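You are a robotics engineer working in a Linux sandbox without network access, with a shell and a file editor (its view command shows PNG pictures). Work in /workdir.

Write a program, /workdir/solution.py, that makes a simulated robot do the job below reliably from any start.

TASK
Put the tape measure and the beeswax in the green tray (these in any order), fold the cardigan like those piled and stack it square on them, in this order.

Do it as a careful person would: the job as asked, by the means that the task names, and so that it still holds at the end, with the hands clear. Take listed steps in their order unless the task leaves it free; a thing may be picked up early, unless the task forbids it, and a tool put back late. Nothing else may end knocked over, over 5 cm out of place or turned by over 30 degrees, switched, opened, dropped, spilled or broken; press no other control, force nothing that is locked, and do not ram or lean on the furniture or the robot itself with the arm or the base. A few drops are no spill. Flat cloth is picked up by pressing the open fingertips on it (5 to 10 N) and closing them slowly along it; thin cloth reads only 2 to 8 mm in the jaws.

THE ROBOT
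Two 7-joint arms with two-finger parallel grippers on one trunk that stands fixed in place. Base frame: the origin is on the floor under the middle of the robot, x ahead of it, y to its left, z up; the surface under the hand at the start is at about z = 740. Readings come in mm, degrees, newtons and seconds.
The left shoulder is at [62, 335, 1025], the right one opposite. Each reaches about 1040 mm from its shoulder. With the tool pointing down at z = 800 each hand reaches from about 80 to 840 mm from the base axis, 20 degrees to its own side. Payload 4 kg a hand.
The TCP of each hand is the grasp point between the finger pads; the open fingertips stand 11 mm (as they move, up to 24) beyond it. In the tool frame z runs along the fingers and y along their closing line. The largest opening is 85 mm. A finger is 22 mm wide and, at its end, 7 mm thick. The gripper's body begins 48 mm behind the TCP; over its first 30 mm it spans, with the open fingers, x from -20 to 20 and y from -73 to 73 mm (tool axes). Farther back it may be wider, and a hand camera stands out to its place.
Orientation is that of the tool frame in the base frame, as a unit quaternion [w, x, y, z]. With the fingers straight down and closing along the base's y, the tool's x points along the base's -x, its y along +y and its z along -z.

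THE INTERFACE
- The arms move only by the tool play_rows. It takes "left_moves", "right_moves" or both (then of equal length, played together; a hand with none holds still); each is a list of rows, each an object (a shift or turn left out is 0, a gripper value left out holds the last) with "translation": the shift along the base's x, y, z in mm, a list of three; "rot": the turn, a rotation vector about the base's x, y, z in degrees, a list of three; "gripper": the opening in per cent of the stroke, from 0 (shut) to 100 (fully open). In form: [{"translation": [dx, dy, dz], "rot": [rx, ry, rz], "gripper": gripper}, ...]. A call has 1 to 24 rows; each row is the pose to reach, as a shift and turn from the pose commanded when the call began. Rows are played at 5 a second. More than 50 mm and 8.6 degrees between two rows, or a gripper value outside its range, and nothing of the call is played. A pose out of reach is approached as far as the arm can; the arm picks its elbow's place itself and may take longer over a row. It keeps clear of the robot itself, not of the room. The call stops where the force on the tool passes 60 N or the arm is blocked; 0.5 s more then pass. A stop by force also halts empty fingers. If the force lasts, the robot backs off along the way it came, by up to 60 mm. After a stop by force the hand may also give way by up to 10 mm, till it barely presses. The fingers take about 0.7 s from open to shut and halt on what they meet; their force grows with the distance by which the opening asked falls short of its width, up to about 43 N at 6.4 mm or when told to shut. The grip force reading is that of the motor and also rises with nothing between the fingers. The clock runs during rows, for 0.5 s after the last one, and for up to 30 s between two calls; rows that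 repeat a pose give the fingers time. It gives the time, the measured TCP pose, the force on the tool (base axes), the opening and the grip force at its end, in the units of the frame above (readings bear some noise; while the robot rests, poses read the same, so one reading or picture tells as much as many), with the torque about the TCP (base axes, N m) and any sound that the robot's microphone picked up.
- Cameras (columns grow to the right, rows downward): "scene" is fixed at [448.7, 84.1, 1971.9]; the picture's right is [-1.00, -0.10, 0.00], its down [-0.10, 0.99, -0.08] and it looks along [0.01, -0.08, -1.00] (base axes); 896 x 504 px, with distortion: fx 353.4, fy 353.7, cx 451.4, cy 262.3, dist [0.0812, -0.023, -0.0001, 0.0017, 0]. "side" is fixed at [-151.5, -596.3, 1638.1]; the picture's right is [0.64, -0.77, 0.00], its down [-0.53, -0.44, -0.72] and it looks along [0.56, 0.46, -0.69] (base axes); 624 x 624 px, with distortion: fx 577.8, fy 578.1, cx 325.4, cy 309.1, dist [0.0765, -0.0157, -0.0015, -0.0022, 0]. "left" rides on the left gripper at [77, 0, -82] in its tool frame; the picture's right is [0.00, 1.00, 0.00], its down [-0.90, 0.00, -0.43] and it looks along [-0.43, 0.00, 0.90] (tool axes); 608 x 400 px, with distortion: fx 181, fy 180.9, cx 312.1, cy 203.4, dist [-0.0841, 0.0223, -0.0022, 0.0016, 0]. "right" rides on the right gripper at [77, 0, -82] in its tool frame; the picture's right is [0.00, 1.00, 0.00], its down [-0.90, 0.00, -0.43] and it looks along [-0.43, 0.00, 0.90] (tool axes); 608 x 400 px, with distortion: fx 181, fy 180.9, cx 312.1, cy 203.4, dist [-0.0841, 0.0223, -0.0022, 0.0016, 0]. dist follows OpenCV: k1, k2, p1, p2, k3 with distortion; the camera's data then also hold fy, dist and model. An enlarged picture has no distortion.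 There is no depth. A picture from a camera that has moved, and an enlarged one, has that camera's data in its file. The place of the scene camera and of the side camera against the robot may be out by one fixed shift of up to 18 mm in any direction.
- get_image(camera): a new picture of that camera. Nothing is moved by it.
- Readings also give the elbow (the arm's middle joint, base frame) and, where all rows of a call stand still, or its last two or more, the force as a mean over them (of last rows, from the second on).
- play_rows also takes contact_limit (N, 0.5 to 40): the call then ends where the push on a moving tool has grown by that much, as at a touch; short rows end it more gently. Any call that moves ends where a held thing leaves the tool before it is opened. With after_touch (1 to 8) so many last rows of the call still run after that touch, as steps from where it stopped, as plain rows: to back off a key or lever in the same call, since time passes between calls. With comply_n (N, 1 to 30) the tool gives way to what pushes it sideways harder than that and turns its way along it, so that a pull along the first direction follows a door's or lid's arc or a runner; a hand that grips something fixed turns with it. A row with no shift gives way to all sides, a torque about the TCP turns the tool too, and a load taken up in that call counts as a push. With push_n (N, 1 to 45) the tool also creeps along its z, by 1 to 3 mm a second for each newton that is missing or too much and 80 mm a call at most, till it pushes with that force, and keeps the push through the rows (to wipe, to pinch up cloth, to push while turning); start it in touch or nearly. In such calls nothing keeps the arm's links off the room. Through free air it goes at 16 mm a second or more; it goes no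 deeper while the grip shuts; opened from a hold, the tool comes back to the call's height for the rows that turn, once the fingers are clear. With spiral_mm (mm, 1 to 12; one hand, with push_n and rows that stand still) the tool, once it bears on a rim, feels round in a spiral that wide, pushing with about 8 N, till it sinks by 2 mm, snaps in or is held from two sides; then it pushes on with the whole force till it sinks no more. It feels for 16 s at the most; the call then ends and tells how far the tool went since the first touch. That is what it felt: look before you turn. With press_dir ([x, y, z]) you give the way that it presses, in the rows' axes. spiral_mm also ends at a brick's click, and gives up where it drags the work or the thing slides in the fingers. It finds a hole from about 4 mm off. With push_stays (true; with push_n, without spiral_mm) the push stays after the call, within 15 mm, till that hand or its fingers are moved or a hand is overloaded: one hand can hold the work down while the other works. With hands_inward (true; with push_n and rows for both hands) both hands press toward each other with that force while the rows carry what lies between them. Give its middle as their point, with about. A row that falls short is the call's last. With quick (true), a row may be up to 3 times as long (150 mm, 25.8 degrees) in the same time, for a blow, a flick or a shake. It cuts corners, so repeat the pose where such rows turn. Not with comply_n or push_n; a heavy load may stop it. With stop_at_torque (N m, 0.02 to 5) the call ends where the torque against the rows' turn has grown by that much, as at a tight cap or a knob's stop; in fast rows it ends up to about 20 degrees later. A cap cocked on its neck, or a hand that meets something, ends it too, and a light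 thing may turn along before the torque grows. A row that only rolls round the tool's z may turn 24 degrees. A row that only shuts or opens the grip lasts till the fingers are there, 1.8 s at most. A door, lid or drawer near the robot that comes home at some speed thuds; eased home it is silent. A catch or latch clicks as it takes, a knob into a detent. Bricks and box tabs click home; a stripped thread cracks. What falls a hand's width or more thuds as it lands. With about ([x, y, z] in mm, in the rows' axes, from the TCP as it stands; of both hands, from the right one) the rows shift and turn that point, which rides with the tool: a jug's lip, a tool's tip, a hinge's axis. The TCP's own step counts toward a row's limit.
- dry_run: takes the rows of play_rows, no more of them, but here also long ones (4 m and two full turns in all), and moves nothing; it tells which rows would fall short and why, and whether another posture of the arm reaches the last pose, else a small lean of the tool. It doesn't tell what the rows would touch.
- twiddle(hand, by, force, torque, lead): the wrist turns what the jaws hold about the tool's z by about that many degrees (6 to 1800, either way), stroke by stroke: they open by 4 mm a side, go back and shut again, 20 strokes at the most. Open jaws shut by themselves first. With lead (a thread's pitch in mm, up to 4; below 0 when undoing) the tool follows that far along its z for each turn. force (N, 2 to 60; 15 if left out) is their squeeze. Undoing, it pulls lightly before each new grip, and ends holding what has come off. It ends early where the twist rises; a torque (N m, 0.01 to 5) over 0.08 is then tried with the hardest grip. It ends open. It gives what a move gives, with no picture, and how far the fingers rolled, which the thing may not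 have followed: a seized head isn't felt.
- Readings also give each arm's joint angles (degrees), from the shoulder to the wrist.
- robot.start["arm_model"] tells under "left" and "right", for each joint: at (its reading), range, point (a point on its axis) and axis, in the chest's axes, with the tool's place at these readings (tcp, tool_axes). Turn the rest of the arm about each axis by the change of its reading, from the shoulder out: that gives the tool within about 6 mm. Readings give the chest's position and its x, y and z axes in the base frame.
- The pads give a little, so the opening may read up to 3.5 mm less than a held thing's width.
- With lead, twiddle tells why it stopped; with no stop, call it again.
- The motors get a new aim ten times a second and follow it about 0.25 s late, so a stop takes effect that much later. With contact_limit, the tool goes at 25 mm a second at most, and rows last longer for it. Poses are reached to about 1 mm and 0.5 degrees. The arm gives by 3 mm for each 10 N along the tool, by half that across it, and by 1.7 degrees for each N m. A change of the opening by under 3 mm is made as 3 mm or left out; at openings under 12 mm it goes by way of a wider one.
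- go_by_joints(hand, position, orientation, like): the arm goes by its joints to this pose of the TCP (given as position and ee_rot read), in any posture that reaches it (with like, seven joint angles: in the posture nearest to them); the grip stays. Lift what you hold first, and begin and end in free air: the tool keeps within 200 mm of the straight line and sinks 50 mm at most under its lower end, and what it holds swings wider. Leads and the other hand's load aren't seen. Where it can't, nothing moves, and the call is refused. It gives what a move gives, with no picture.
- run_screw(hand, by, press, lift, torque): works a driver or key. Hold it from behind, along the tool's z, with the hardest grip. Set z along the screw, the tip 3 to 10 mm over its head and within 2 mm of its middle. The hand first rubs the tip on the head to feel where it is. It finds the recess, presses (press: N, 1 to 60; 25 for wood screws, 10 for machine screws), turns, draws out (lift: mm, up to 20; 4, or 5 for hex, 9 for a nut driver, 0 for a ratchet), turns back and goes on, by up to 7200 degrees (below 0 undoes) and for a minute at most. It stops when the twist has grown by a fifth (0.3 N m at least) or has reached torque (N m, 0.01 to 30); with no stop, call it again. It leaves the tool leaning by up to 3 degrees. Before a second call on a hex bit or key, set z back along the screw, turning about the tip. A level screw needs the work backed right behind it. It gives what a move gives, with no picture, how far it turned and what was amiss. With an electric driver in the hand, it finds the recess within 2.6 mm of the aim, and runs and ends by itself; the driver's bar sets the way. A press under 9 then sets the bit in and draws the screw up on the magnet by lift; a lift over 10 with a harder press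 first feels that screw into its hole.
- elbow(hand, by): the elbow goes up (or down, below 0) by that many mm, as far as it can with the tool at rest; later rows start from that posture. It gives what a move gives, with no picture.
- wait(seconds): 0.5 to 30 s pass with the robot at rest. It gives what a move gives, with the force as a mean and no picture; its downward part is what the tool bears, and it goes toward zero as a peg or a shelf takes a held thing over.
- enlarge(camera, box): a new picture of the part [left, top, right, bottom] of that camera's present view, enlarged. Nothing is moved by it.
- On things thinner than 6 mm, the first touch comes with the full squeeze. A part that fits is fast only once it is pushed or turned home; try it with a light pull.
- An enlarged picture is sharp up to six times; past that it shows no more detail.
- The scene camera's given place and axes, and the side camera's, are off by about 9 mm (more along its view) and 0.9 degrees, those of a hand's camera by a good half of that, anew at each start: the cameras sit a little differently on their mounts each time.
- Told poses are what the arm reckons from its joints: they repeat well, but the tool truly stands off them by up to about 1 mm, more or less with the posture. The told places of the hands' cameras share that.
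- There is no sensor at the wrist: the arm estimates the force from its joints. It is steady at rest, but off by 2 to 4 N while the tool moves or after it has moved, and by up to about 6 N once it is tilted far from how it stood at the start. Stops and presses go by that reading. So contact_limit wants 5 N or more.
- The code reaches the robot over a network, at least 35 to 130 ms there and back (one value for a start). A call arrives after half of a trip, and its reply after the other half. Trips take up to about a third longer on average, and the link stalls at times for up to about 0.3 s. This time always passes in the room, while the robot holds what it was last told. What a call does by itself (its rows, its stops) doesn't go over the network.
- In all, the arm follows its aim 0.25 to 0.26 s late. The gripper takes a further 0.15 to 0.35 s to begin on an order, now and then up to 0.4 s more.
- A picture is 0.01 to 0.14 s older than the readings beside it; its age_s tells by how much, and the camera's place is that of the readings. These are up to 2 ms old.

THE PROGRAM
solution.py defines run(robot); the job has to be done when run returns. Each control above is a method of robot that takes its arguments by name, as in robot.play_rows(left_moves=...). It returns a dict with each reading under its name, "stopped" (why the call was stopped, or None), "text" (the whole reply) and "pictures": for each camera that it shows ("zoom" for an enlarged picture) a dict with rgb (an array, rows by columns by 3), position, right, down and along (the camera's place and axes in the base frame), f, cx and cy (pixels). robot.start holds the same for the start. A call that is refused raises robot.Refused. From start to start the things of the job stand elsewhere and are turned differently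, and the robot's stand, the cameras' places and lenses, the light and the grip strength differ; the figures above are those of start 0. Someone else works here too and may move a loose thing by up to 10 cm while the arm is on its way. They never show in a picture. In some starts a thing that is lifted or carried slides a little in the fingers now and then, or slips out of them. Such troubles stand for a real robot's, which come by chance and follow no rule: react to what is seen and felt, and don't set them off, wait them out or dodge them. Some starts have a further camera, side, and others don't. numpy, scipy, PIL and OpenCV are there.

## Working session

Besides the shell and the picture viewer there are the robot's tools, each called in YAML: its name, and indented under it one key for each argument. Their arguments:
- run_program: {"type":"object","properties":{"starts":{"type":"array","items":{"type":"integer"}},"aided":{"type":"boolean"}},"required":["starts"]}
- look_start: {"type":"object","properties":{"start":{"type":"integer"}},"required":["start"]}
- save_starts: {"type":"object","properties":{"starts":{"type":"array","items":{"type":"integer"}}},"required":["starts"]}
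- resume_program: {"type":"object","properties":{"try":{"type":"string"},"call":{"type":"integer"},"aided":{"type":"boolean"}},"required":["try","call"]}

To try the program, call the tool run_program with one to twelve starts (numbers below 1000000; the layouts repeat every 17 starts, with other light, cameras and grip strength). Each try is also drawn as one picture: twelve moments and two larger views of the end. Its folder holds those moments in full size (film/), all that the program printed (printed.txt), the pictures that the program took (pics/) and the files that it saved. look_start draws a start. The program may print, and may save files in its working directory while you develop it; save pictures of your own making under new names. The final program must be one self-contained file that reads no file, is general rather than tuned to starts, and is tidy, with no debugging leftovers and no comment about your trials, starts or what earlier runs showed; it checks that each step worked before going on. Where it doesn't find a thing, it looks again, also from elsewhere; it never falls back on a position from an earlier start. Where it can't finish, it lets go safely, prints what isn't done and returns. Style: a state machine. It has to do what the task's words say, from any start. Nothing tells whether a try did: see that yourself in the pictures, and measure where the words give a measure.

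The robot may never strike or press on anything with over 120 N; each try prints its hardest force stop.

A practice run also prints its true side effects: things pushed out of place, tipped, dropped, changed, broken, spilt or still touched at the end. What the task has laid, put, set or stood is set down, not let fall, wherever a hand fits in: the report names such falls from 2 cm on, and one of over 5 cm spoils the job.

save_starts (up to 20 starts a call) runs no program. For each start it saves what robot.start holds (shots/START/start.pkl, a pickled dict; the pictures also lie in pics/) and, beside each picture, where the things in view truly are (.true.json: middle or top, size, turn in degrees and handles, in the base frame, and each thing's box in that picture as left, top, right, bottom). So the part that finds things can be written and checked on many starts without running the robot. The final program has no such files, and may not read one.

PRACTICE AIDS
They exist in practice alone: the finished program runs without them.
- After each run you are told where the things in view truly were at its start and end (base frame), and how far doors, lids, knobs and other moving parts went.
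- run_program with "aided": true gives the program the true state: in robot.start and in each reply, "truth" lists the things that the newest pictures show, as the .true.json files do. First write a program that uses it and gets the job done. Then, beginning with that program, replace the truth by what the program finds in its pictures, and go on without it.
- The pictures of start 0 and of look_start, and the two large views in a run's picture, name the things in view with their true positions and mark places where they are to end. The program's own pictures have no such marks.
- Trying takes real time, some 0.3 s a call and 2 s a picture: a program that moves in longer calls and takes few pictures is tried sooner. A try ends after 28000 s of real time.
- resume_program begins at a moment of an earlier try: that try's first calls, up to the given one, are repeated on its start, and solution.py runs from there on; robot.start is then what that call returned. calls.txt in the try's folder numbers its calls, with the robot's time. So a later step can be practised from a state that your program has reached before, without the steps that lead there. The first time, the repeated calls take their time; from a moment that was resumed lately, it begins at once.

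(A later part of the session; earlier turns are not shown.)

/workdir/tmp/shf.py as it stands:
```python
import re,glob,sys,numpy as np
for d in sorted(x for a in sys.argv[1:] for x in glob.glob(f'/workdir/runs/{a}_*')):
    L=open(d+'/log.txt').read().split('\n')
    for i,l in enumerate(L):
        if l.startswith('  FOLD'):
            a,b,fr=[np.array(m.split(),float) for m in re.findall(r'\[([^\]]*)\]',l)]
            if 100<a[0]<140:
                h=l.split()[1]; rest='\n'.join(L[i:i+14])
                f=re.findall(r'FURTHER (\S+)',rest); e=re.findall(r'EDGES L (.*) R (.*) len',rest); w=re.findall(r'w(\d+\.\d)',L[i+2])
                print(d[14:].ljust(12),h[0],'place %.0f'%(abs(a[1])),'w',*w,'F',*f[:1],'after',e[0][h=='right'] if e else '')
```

run_program:
  starts: [8,24,33,19,10,22,18,4,23,26,20,32]
  aided: true

```text
start 8: the program ran to its end; ended at 306 s after 202 calls; force stops 0; side effects: none; picture: runs/031_start8/film.png
truly, at the start (base frame, mm): tape measure middle [439.0, -356.0, 751.0], turned 49.0 degrees; green tray top [715.0, -420.0, 745.0], turned 7.0 degrees; beeswax middle [425.0, -278.0, 750.0], turned 72.0 degrees; grey cardigan middle [574.0, -40.0, 742.0], its own corners (two of the hem, then the upper outer ends) [[440.0, 302.0, 746.0], [507.0, -401.0, 746.0], [730.0, -191.0, 741.0], [699.0, 136.0, 741.0]], the middle of its top edge [756.0, -23.0, 742.0], 100% lying open; green tray middle [715.0, -420.0, 752.0], turned 7.0 degrees
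truly, at the end (base frame, mm): tape measure middle [709.0, -384.0, 756.0], turned 55.0 degrees; green tray top [715.0, -420.0, 745.0], turned 7.0 degrees; beeswax middle [720.0, -456.0, 755.0], turned 79.0 degrees; grey cardigan middle [720.0, 300.0, 811.0], its own corners (two of the hem, then the upper outer ends) [[767.0, 292.0, 807.0], [730.0, 256.0, 816.0], [793.0, 242.0, 792.0], [783.0, 298.0, 797.0]], the middle of its top edge [812.0, 289.0, 793.0], 20% lying open; folded cardigan middle [740.0, 284.0, 778.0], turned -89.0 degrees; green tray middle [715.0, -420.0, 752.0], turned 7.0 degrees; folded cardigan middle [746.0, 292.0, 753.0], turned -91.0 degrees; orange shorts middle [676.0, -574.0, 772.0], its own corners (two of the hem, then the upper outer ends) [[616.0, -537.0, 741.0], [661.0, -651.0, 741.0], [714.0, -619.0, 744.0], [717.0, -568.0, 741.0]], the middle of its top edge [760.0, -576.0, 748.0], 21% lying open
stack: the hem is not in both hands
stack: the hem is not in both hands

start 24: the program ran to its end; ended at 243 s after 163 calls; force stops 0; side effects: none; picture: runs/031_start24/film.png
truly, at the start (base frame, mm): tape measure middle [331.0, -291.0, 751.0], turned -13.0 degrees; green tray top [672.0, -317.0, 745.0], turned -4.0 degrees; beeswax middle [395.0, -208.0, 750.0], turned 93.0 degrees; grey cardigan middle [524.0, 11.0, 742.0], its own corners (two of the hem, then the upper outer ends) [[451.0, 371.0, 746.0], [395.0, -333.0, 746.0], [652.0, -164.0, 741.0], [678.0, 163.0, 741.0]], the middle of its top edge [707.0, -4.0, 742.0], 100% lying open; folded cardigan middle [690.0, 333.0, 779.0], turned -89.0 degrees; green tray middle [672.0, -317.0, 752.0], turned -4.0 degrees; folded cardigan middle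 [696.0, 341.0, 753.0], turned -91.0 degrees
truly, at the end (base frame, mm): tape measure middle [673.0, -279.0, 756.0], turned -17.0 degrees; green tray top [672.0, -317.0, 745.0], turned -4.0 degrees; beeswax middle [669.0, -353.0, 755.0], turned 90.0 degrees; grey cardigan middle [682.0, 336.0, 808.0], its own corners (two of the hem, then the upper outer ends) [[675.0, 372.0, 807.0], [721.0, 322.0, 811.0], [740.0, 319.0, 799.0], [736.0, 369.0, 807.0]], the middle of its top edge [760.0, 323.0, 800.0], 19% lying open; folded cardigan middle [690.0, 333.0, 778.0], turned -89.0 degrees; green tray middle [672.0, -317.0, 752.0], turned -4.0 degrees; folded cardigan middle [696.0, 341.0, 753.0], turned -91.0 degrees; orange shorts middle [625.0, -545.0, 782.0], its own corners (two of the hem, then the upper outer ends) [[577.0, -517.0, 741.0], [611.0, -601.0, 741.0], [663.0, -569.0, 744.0], [662.0, -520.0, 741.0]], the middle of its top edge [699.0, -525.0, 742.0], 19% lying open

start 33: the program ran to its end; ended at 360 s after 214 calls; force stops 0; side effects: none; picture: runs/031_start33/film.png
truly, at the start (base frame, mm): tape measure middle [406.0, -394.0, 751.0], turned -60.0 degrees; green tray top [738.0, -408.0, 745.0], turned -1.0 degrees; beeswax middle [444.0, -271.0, 750.0], turned 108.0 degrees; grey cardigan middle [588.0, -39.0, 743.0], its own corners (two of the hem, then the upper outer ends) [[711.0, -375.0, 750.0], [653.0, 320.0, 745.0], [431.0, 110.0, 741.0], [464.0, -217.0, 741.0]], the middle of its top edge [406.0, -58.0, 742.0], 100% lying open; green tray middle [738.0, -408.0, 752.0], turned -1.0 degrees; folded cardigan middle [740.0, 283.0, 778.0], turned -89.0 degrees; orange shorts middle [675.0, -595.0, 782.0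], its own corners (two of the hem, then the upper outer ends) [[627.0, -567.0, 741.0], [661.0, -651.0, 741.0], [713.0, -619.0, 744.0], [712.0, -570.0, 741.0]], the middle of its top edge [749.0, -575.0, 742.0], 19% lying open; folded cardigan middle [746.0, 291.0, 753.0], turned -91.0 degrees
truly, at the end (base frame, mm): tape measure middle [739.0, -372.0, 756.0], turned -63.0 degrees; green tray top [738.0, -408.0, 745.0], turned -1.0 degrees; beeswax middle [738.0, -444.0, 755.0], turned 109.0 degrees; grey cardigan middle [728.0, 283.0, 809.0], its own corners (two of the hem, then the upper outer ends) [[742.0, 310.0, 813.0], [755.0, 283.0, 813.0], [783.0, 278.0, 807.0], [776.0, 306.0, 807.0]], the middle of its top edge [806.0, 286.0, 810.0], 19% lying open; folded cardigan middle [740.0, 283.0, 778.0], turned -89.0 degrees; folded cardigan middle [746.0, 291.0, 753.0], turned -91.0 degrees; green tray middle [738.0, -408.0, 752.0], turned -1.0 degrees; orange shorts middle [675.0, -595.0, 782.0], its own corners (two of the hem, then the upper outer ends) [[627.0, -567.0, 741.0], [661.0, -651.0, 741.0], [713.0, -619.0, 744.0], [712.0, -570.0, 741.0]], the middle of its top edge [749.0, -575.0, 742.0], 19% lying open
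put_away: the arm was stopped: stopped in row 6 (right hand): the held thing left the tool; the commanded pose is now the measured one

start 19: the program ran to its end; ended at 288 s after 179 calls; force stops 0; side effects: none; picture: runs/031_start19/film.png
truly, at the start (base frame, mm): tape measure middle [485.0, -254.0, 751.0], turned -30.0 degrees; green tray top [758.0, -299.0, 745.0], turned 2.0 degrees; beeswax middle [473.0, -162.0, 750.0], turned 96.0 degrees; grey cardigan middle [624.0, 60.0, 742.0], its own corners (two of the hem, then the upper outer ends) [[500.0, 405.0, 746.0], [547.0, -300.0, 746.0], [776.0, -95.0, 741.0], [754.0, 233.0, 741.0]], the middle of its top edge [807.0, 72.0, 742.0], 100% lying open; folded cardigan middle [790.0, 383.0, 778.0], turned -89.0 degrees; folded cardigan middle [796.0, 391.0, 753.0], turned -91.0 degrees
truly, at the end (base frame, mm): tape measure middle [754.0, -262.0, 756.0], turned -26.0 degrees; green tray top [758.0, -299.0, 745.0], turned 2.0 degrees; beeswax middle [760.0, -335.0, 755.0], turned 99.0 degrees; grey cardigan middle [785.0, 384.0, 810.0], its own corners (two of the hem, then the upper outer ends) [[803.0, 409.0, 814.0], [788.0, 377.0, 828.0], [844.0, 381.0, 814.0], [826.0, 396.0, 806.0]], the middle of its top edge [859.0, 379.0, 799.0], 18% lying open; orange shorts middle [725.0, -495.0, 782.0], its own corners (two of the hem, then the upper outer ends) [[677.0, -467.0, 741.0], [711.0, -551.0, 741.0], [763.0, -519.0, 744.0], [762.0, -470.0, 741.0]], the middle of its top edge [799.0, -475.0, 742.0], 19% lying open; green tray middle [758.0, -299.0, 752.0], turned 2.0 degrees; folded cardigan middle [792.0, 384.0, 778.0], turned -89.0 degrees; folded cardigan middle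 [797.0, 392.0, 753.0], turned -91.0 degrees
check_stack: the cardigan's buttons are not on top

start 10: the program ran to its end; ended at 271 s after 164 calls; force stops 0; side effects: none; picture: runs/031_start10/film.png
truly, at the start (base frame, mm): tape measure middle [316.0, -454.0, 751.0], turned -130.0 degrees; green tray top [632.0, -516.0, 745.0], turned 9.0 degrees; beeswax middle [313.0, -378.0, 750.0], turned 88.0 degrees; grey cardigan middle [474.0, -140.0, 742.0], its own corners (two of the hem, then the upper outer ends) [[389.0, 217.0, 746.0], [357.0, -488.0, 746.0], [608.0, -310.0, 741.0], [623.0, 18.0, 741.0]], the middle of its top edge [657.0, -148.0, 742.0], 100% lying open; folded cardigan middle [640.0, 184.0, 778.0], turned -89.0 degrees; folded cardigan middle [646.0, 192.0, 753.0], turned -91.0 degrees; green tray middle [632.0, -516.0, 752.0], turned 9.0 degrees
truly, at the end (base frame, mm): tape measure middle [625.0, -480.0, 756.0], turned -136.0 degrees; green tray top [632.0, -516.0, 745.0], turned 9.0 degrees; beeswax middle [637.0, -551.0, 755.0], turned 96.0 degrees; grey cardigan middle [626.0, 180.0, 808.0], its own corners (two of the hem, then the upper outer ends) [[653.0, 205.0, 803.0], [656.0, 160.0, 812.0], [692.0, 167.0, 800.0], [669.0, 189.0, 798.0]], the middle of its top edge [702.0, 186.0, 801.0], 19% lying open; folded cardigan middle [640.0, 184.0, 778.0], turned -89.0 degrees; folded cardigan middle [646.0, 192.0, 753.0], turned -91.0 degrees; green tray middle [632.0, -516.0, 752.0], turned 9.0 degrees; orange shorts middle [579.0, -674.0, 771.0], its own corners (two of the hem, then the upper outer ends) [[525.0, -640.0, 741.0], [561.0, -751.0, 741.0], [616.0, -718.0, 744.0], [620.0, -667.0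, 741.0]], the middle of its top edge [662.0, -676.0, 749.0], 22% lying open

start 22: the program ran to its end; ended at 297 s after 191 calls; force stops 0; side effects: none; picture: runs/031_start22/film.png
truly, at the start (base frame, mm): tape measure middle [419.0, -336.0, 751.0], turned 21.0 degrees; green tray top [728.0, -329.0, 745.0], turned 1.0 degrees; beeswax middle [409.0, -220.0, 750.0], turned 109.0 degrees; grey cardigan middle [574.0, 10.0, 742.0], its own corners (two of the hem, then the upper outer ends) [[439.0, 351.0, 746.0], [508.0, -352.0, 746.0], [731.0, -140.0, 741.0], [699.0, 187.0, 741.0]], the middle of its top edge [756.0, 27.0, 742.0], 100% lying open; folded cardigan middle [740.0, 329.0, 778.0], turned -86.0 degrees; folded cardigan middle [743.0, 338.0, 753.0], turned -88.0 degrees
truly, at the end (base frame, mm): tape measure middle [725.0, -290.0, 756.0], turned 22.0 degrees; green tray top [728.0, -329.0, 745.0], turned 1.0 degrees; beeswax middle [728.0, -362.0, 755.0], turned 109.0 degrees; grey cardigan middle [735.0, 333.0, 808.0], its own corners (two of the hem, then the upper outer ends) [[743.0, 344.0, 803.0], [785.0, 325.0, 807.0], [811.0, 310.0, 800.0], [778.0, 358.0, 797.0]], the middle of its top edge [819.0, 338.0, 805.0], 19% lying open; folded cardigan middle [740.0, 329.0, 778.0], turned -86.0 degrees; green tray middle [728.0, -329.0, 752.0], turned 1.0 degrees; folded cardigan middle [743.0, 338.0, 753.0], turned -88.0 degrees; orange shorts middle [675.0, -544.0, 782.0], its own corners (two of the hem, then the upper outer ends) [[627.0, -517.0, 741.0], [662.0, -601.0, 741.0], [713.0, -569.0, 744.0], [712.0, -519.0, 741.0]], the middle of its top edge [749.0, -525.0, 742.0], 19% lying open
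check_stack: the cardigan's buttons are not on top
check_stack: the cardigan's buttons are not on top
check_stack: the cardigan's buttons are not on top
check_stack: the cardigan's buttons are not on top
check_stack: the cardigan's buttons are not on top
Not done: the cardigan is not stacked square on the pile.

start 18: the program ran to its end; ended at 261 s after 170 calls; force stops 0; side effects: none; picture: runs/031_start18/film.png
truly, at the start (base frame, mm): tape measure middle [382.0, -326.0, 751.0], turned 42.0 degrees; green tray top [655.0, -370.0, 745.0], turned 2.0 degrees; beeswax middle [390.0, -212.0, 750.0], turned 82.0 degrees; grey cardigan middle [524.0, 10.0, 742.0], its own corners (two of the hem, then the upper outer ends) [[392.0, 352.0, 746.0], [455.0, -351.0, 746.0], [680.0, -141.0, 741.0], [650.0, 186.0, 741.0]], the middle of its top edge [706.0, 26.0, 742.0], 100% lying open; folded cardigan middle [690.0, 334.0, 778.0], turned -89.0 degrees
truly, at the end (base frame, mm): tape measure middle [653.0, -334.0, 756.0], turned 44.0 degrees; green tray top [655.0, -370.0, 745.0], turned 2.0 degrees; beeswax middle [656.0, -406.0, 755.0], turned 78.0 degrees; grey cardigan middle [694.0, 337.0, 809.0], its own corners (two of the hem, then the upper outer ends) [[739.0, 347.0, 814.0], [747.0, 319.0, 817.0], [773.0, 292.0, 819.0], [749.0, 355.0, 802.0]], the middle of its top edge [769.0, 336.0, 802.0], 19% lying open; folded cardigan middle [690.0, 334.0, 778.0], turned -89.0 degrees; green tray middle [655.0, -370.0, 752.0], turned 2.0 degrees; folded cardigan middle [696.0, 342.0, 753.0], turned -91.0 degrees; orange shorts middle [623.0, -538.0, 778.0], its own corners (two of the hem, then the upper outer ends) [[569.0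, -510.0, 741.0], [611.0, -601.0, 741.0], [664.0, -569.0, 744.0], [663.0, -519.0, 741.0]], the middle of its top edge [702.0, -524.0, 745.0], 21% lying open

start 4: the program ran to its end; ended at 259 s after 164 calls; force stops 0; side effects: none; picture: runs/031_start4/film.png
truly, at the start (base frame, mm): tape measure middle [373.0, -330.0, 751.0], turned 28.0 degrees; green tray top [674.0, -358.0, 745.0], turned 12.0 degrees; beeswax middle [370.0, -221.0, 750.0], turned 85.0 degrees; grey cardigan middle [524.0, 10.0, 742.0], its own corners (two of the hem, then the upper outer ends) [[428.0, 365.0, 746.0], [418.0, -342.0, 746.0], [663.0, -156.0, 741.0], [668.0, 172.0, 741.0]], the middle of its top edge [707.0, 8.0, 742.0], 100% lying open; folded cardigan middle [690.0, 333.0, 778.0], turned -89.0 degrees; folded cardigan middle [696.0, 341.0, 753.0], turned -91.0 degrees; green tray middle [674.0, -358.0, 752.0], turned 12.0 degrees
truly, at the end (base frame, mm): tape measure middle [664.0, -323.0, 756.0], turned 10.0 degrees; green tray top [674.0, -358.0, 745.0], turned 12.0 degrees; beeswax middle [681.0, -393.0, 755.0], turned 97.0 degrees; grey cardigan middle [677.0, 338.0, 808.0], its own corners (two of the hem, then the upper outer ends) [[678.0, 346.0, 803.0], [730.0, 333.0, 802.0], [745.0, 315.0, 796.0], [714.0, 360.0, 796.0]], the middle of its top edge [753.0, 333.0, 802.0], 21% lying open; folded cardigan middle [690.0, 333.0, 778.0], turned -89.0 degrees; green tray middle [674.0, -358.0, 752.0], turned 12.0 degrees; folded cardigan middle [696.0, 341.0, 753.0], turned -91.0 degrees; orange shorts middle [625.0, -528.0, 773.0], its own corners (two of the hem, then the upper outer ends) [[570.0, -498.0, 741.0], [611.0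, -602.0, 741.0], [665.0, -569.0, 744.0], [666.0, -518.0, 741.0]], the middle of its top edge [708.0, -525.0, 749.0], 22% lying open

start 23: the program ran to its end; ended at 323 s after 206 calls; force stops 0; side effects: none; picture: runs/031_start23/film.png
truly, at the start (base frame, mm): tape measure middle [460.0, -409.0, 751.0], turned 83.0 degrees; green tray top [765.0, -447.0, 745.0], turned -1.0 degrees; beeswax middle [479.0, -309.0, 750.0], turned 96.0 degrees; grey cardigan middle [624.0, -90.0, 742.0], its own corners (two of the hem, then the upper outer ends) [[493.0, 253.0, 746.0], [554.0, -451.0, 746.0], [779.0, -242.0, 741.0], [751.0, 86.0, 741.0]], the middle of its top edge [807.0, -74.0, 742.0], 100% lying open; folded cardigan middle [790.0, 234.0, 778.0], turned -89.0 degrees; folded cardigan middle [796.0, 242.0, 753.0], turned -91.0 degrees; green tray middle [765.0, -447.0, 752.0], turned -1.0 degrees
truly, at the end (base frame, mm): tape measure middle [764.0, -413.0, 756.0], turned 81.0 degrees; green tray top [766.0, -447.0, 745.0], turned -1.0 degrees; beeswax middle [764.0, -482.0, 755.0], turned 95.0 degrees; grey cardigan middle [791.0, 234.0, 807.0], its own corners (two of the hem, then the upper outer ends) [[819.0, 251.0, 806.0], [840.0, 221.0, 813.0], [860.0, 216.0, 814.0], [827.0, 253.0, 803.0]], the middle of its top edge [872.0, 238.0, 805.0], 20% lying open; folded cardigan middle [790.0, 234.0, 778.0], turned -89.0 degrees; green tray middle [766.0, -447.0, 752.0], turned -1.0 degrees; folded cardigan middle [796.0, 242.0, 753.0], turned -91.0 degrees
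stack: the hem is not in both hands
stack: the hem is not in both hands

start 26: the program ran to its end; ended at 243 s after 161 calls; force stops 0; side effects: none; picture: runs/031_start26/film.png
truly, at the start (base frame, mm): tape measure middle [318.0, -262.0, 751.0], turned -141.0 degrees; green tray top [617.0, -298.0, 745.0], turned -15.0 degrees; beeswax middle [348.0, -162.0, 750.0], turned 73.0 degrees; grey cardigan middle [474.0, 60.0, 742.0], its own corners (two of the hem, then the upper outer ends) [[372.0, 413.0, 746.0], [373.0, -293.0, 746.0], [616.0, -104.0, 741.0], [615.0, 225.0, 741.0]], the middle of its top edge [657.0, 60.0, 742.0], 100% lying open; folded cardigan middle [645.0, 391.0, 778.0], turned -87.0 degrees; folded cardigan middle [649.0, 400.0, 753.0], turned -90.0 degrees; green tray middle [617.0, -298.0, 752.0], turned -15.0 degrees; small neck band middle [800.0, 348.0, 742.0], its own corners [[765.0, 268.0, 741.0], [831.0, 268.0, 741.0], [834.0, 269.0, 742.0], [768.0, 268.0, 743.0]], 56% lying open
truly, at the end (base frame, mm): tape measure middle [624.0, -263.0, 756.0], turned -156.0 degrees; green tray top [617.0, -298.0, 745.0], turned -15.0 degrees; beeswax middle [608.0, -333.0, 755.0], turned 58.0 degrees; grey cardigan middle [630.0, 392.0, 809.0], its own corners (two of the hem, then the upper outer ends) [[629.0, 412.0, 815.0], [658.0, 384.0, 813.0], [684.0, 368.0, 807.0], [665.0, 414.0, 810.0]], the middle of its top edge [707.0, 391.0, 797.0], 20% lying open; green tray middle [617.0, -298.0, 752.0], turned -15.0 degrees; folded cardigan middle [645.0, 391.0, 778.0], turned -87.0 degrees; orange shorts middle [575.0, -494.0, 782.0], its own corners (two of the hem, then the upper outer ends) [[527.0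, -467.0, 741.0], [562.0, -551.0, 741.0], [613.0, -519.0, 744.0], [612.0, -469.0, 741.0]], the middle of its top edge [649.0, -475.0, 742.0], 19% lying open; folded cardigan middle [649.0, 399.0, 753.0], turned -90.0 degrees; small neck band middle [800.0, 348.0, 742.0], its own corners [[765.0, 268.0, 741.0], [831.0, 268.0, 741.0], [834.0, 269.0, 742.0], [768.0, 268.0, 743.0]], 56% lying open

start 20: the program ran to its end; ended at 305 s after 194 calls; force stops 0; side effects: none; picture: runs/031_start20/film.png
truly, at the start (base frame, mm): tape measure middle [438.0, -428.0, 751.0], turned -63.0 degrees; green tray top [734.0, -451.0, 745.0], turned -16.0 degrees; beeswax middle [446.0, -312.0, 750.0], turned 94.0 degrees; grey cardigan middle [574.0, -90.0, 742.0], its own corners (two of the hem, then the upper outer ends) [[463.0, 260.0, 746.0], [483.0, -446.0, 746.0], [720.0, -250.0, 741.0], [711.0, 78.0, 741.0]], the middle of its top edge [757.0, -85.0, 742.0], 100% lying open; folded cardigan middle [740.0, 234.0, 778.0], turned -89.0 degrees; folded cardigan middle [746.0, 242.0, 753.0], turned -91.0 degrees
truly, at the end (base frame, mm): tape measure middle [741.0, -417.0, 756.0], turned -109.0 degrees; green tray top [734.0, -451.0, 745.0], turned -16.0 degrees; beeswax middle [725.0, -485.0, 755.0], turned 78.0 degrees; grey cardigan middle [726.0, 235.0, 808.0], its own corners (two of the hem, then the upper outer ends) [[761.0, 261.0, 813.0], [727.0, 235.0, 798.0], [816.0, 182.0, 810.0], [785.0, 260.0, 802.0]], the middle of its top edge [799.0, 244.0, 799.0], 20% lying open; folded cardigan middle [740.0, 234.0, 778.0], turned -89.0 degrees; folded cardigan middle [746.0, 242.0, 753.0], turned -91.0 degrees; green tray middle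 [734.0, -451.0, 752.0], turned -16.0 degrees
fold_sides: the pinch caught no cloth

start 32: the program ran to its end; ended at 272 s after 178 calls; force stops 0; side effects: none; picture: runs/031_start32/film.png
truly, at the start (base frame, mm): tape measure middle [351.0, -333.0, 751.0], turned 62.0 degrees; green tray top [679.0, -369.0, 745.0], turned -6.0 degrees; beeswax middle [394.0, -223.0, 750.0], turned 106.0 degrees; grey cardigan middle [524.0, 10.0, 742.0], its own corners (two of the hem, then the upper outer ends) [[394.0, 353.0, 746.0], [452.0, -351.0, 746.0], [678.0, -142.0, 741.0], [651.0, 185.0, 741.0]], the middle of its top edge [707.0, 25.0, 742.0], 100% lying open; folded cardigan middle [690.0, 334.0, 778.0], turned -89.0 degrees
truly, at the end (base frame, mm): tape measure middle [682.0, -334.0, 756.0], turned 55.0 degrees; green tray top [679.0, -369.0, 745.0], turned -6.0 degrees; beeswax middle [674.0, -405.0, 755.0], turned 100.0 degrees; grey cardigan middle [678.0, 340.0, 809.0], its own corners (two of the hem, then the upper outer ends) [[700.0, 364.0, 815.0], [731.0, 324.0, 805.0], [744.0, 321.0, 802.0], [731.0, 338.0, 806.0]], the middle of its top edge [758.0, 334.0, 798.0], 19% lying open; folded cardigan middle [690.0, 334.0, 778.0], turned -89.0 degrees; green tray middle [679.0, -369.0, 752.0], turned -6.0 degrees; folded cardigan middle [696.0, 342.0, 753.0], turned -91.0 degrees; orange shorts middle [625.0, -545.0, 782.0], its own corners (two of the hem, then the upper outer ends) [[577.0, -517.0, 741.0], [612.0, -601.0, 741.0], [663.0, -569.0, 744.0], [662.0, -519.0, 741.0]], the middle of its top edge [699.0, -525.0, 742.0], 19% lying open
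```

```bash
cd /workdir; ls; ls tries | tail -20; python3 tmp/chk.py 031; python3 tmp/shf.py 031
```

```text
a.png
build.py
dev
pics
runs
shots
solution.py
src
start0
tmp
start10 | L 72 73 76 79 82 84 84 R 81 78 76 73 73 76 74 len -3 374 |  
      size 173x175 miss -3 -6 buttons [[-39, 2], [28, 1]] | true u [-89, -75, 75, 78] v [-88, -75, 75, 81] neck [62, 1] top 840
start18 | L 88 87 82 81 78 72 67 R 75 73 73 79 79 80 80 len 2 369 |  
      size 238x180 miss 76 -12 buttons [[-25, 7], [42, 4]] | true u [-72, -58, 71, 73] v [-86, -79, 82, 82] neck [79, 1] top 838
start19 | L 82 88 87 85 81 78 78 R 63 69 73 76 77 77 67 len -2 363 | ["check_stack: the cardigan's buttons are not on top"] 
      size 239x181 miss 72 -18 buttons [[-18, -6], [49, 1]] | true u [-85, -56, 66, 90] v [-87, -62, 64, 73] neck [67, -6] top 844
start20 | L 91 87 84 81 76 70 64 R 93 75 86 82 79 74 70 len 0 363 | ['fold_sides: the pinch caught no cloth'] 
      size 178x190 miss -8 -10 buttons [[-38, 9], [29, 13]] | true u [-93, -66, 63, 74] v [-95, -87, 77, 82] neck [59, 9] top 835
start22 | L 82 84 85 87 88 90 88 R 88 87 83 80 79 77 71 len 0 375 | ["check_stack: the cardigan's buttons are not on top", "check_stack: the cardigan's buttons are not on top", "check_stack: the cardigan's buttons are not on top", "check_stack: the cardigan's buttons are not on top", "check_stack: the cardigan's buttons are not on top", 'Not done: the cardigan is not stacked square on the pile.'] 
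      size 178x182 miss 10 5 buttons [[-28, 7]] | true u [-80, -61, 81, 82] v [-86, -76, 76, 88] neck [79, 3] top 835
start23 | L 75 79 81 84 85 85 87 R 76 79 80 82 85 89 89 len 0 375 | ['stack: the hem is not in both hands', 'stack: the hem is not in both hands'] 
      size 236x190 miss 70 -10 buttons [[-24, 2], [44, 8]] | true u [-72, -55, 81, 85] v [-99, -98, 83, 90] neck [82, 3] top 834
start24 | L 96 97 94 93 88 85 84 R 70 73 76 76 76 74 73 len -6 374 |  
      size 167x180 miss 9 7 buttons [[-35, 0], [35, -7]] | true u [-79, -72, 77, 84] v [-82, -75, 73, 89] neck [70, -11] top 836
start26 | L 84 82 84 84 82 82 81 R 66 69 70 76 82 86 91 len -3 370 |  
      size 170x175 miss -7 3 buttons [[-40, 9], [27, 5]] | true u [-86, -72, 79, 80] v [-84, -81, 86, 87] neck [62, -3] top 838
start32 | L 73 78 79 79 79 78 76 R 79 76 74 73 70 67 64 len 0 376 |  
      size 168x171 miss -3 12 buttons [[-42, 18], [30, 6]] | true u [-86, -82, 76, 79] v [-77, -65, 63, 86] neck [68, -1] top 840
start33 | L 87 87 87 87 85 84 82 R 69 70 77 79 74 71 67 len 0 368 | ['put_away: the arm was stopped: stopped in row 6 (right hand): the held thing left the tool; the commanded pose is now the measured one'] 
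      size 176x178 miss 8 -8 buttons [[-25, -2], [41, -2]] | true u [-82, -70, 74, 77] v [-83, -71, 75, 80] neck [66, 2] top 837
start4 | L 72 76 79 82 84 85 87 R 79 78 77 77 77 77 76 len 2 375 |  
      size 171x183 miss -3 6 buttons [[-43, 3], [22, 3]] | true u [-80, -70, 69, 80] v [-89, -85, 86, 88] neck [63, -1] top 836
start8 | L 84 84 82 84 82 81 78 R 79 76 71 73 71 83 64 len 0 374 | ['stack: the hem is not in both hands', 'stack: the hem is not in both hands'] 
      size 190x177 miss -8 18 buttons [[-25, 8], [39, 4]] | true u [-79, -72, 56, 74] v [-68, -65, 91, 94] neck [72, 4] top 844
031_start10  l place 198 w 3.8 F -3.0 after 71 72 75 78 83 84 87
031_start10  r place 154 w 5.2 F -6.0 after 80 78 73 72 72 75 75
031_start18  l place 152 w 3.6 F -3.0 after 81 80 77 75 75 87 111
031_start18  r place 162 w 3.2 F 6.0 after 75 74 73 79 79 81 81
031_start19  l place 174 w 5.6 F -6.0 after 72 74 75 75 75 75 78
031_start19  r place 178 w 2.8 F 33.0 after 63 68 72 75 78 99 105
031_start20  l place 159 w 7.2 F -6.0 after 80 75 74 74 75 93 114
031_start20  r place 164 w 0.8 F after 119 167 179 149 147 141 133
031_start20  r place 156 w 1.6 F 35.0 after 114 122 117 118 121 124 130
031_start20  r place 100 w 7.2 F 35.0 after 83 60 78 106 129 138 126
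031_start22  l place 165 w 3.2 F 3.0 after 77 78 80 84 84 89 89
031_start22  r place 152 w 4.0 F -6.0 after 87 86 82 78 75 76 93
031_start23  l place 166 w 2.3 F 18.0 after 69 74 77 78 80 83 84
031_start23  r place 159 w 2.0 F 18.0 after 75 80 81 82 85 88 88
031_start24  l place 166 w 5.1 F 0.0 after 77 80 80 81 81 81 83
031_start24  r place 166 w 2.0 F 30.0 after 68 72 75 75 75 73 72
031_start26  l place 174 w 3.3 F 9.0 after 72 72 75 77 78 83 84
031_start26  r place 184 w 3.3 F 3.0 after 66 68 67 75 79 85 90
031_start32  l place 172 w 2.7 F 6.0 after 72 74 74 77 78 78 78
031_start32  r place 160 w 3.5 F -21.0 after 78 77 72 72 70 78 94
031_start33  l place 170 w 3.7 F 0.0 after 75 77 78 80 80 81 81
031_start33  r place 160 w 3.2 F 18.0 after 68 69 75 85 94 111 114
031_start4   l place 165 w 2.4 F 15.0 after 68 72 77 81 83 84 86
031_start4   r place 166 w 4.3 F -9.0 after 78 78 78 78 78 76 76
031_start8   l place 165 w 3.2 F 3.0 after 81 81 81 83 81 80 78
031_start8   r place 154 w 4.1 F -6.0 after 78 75 70 72 70 81 64ls: cannot access 'tries': No such file or directory
```

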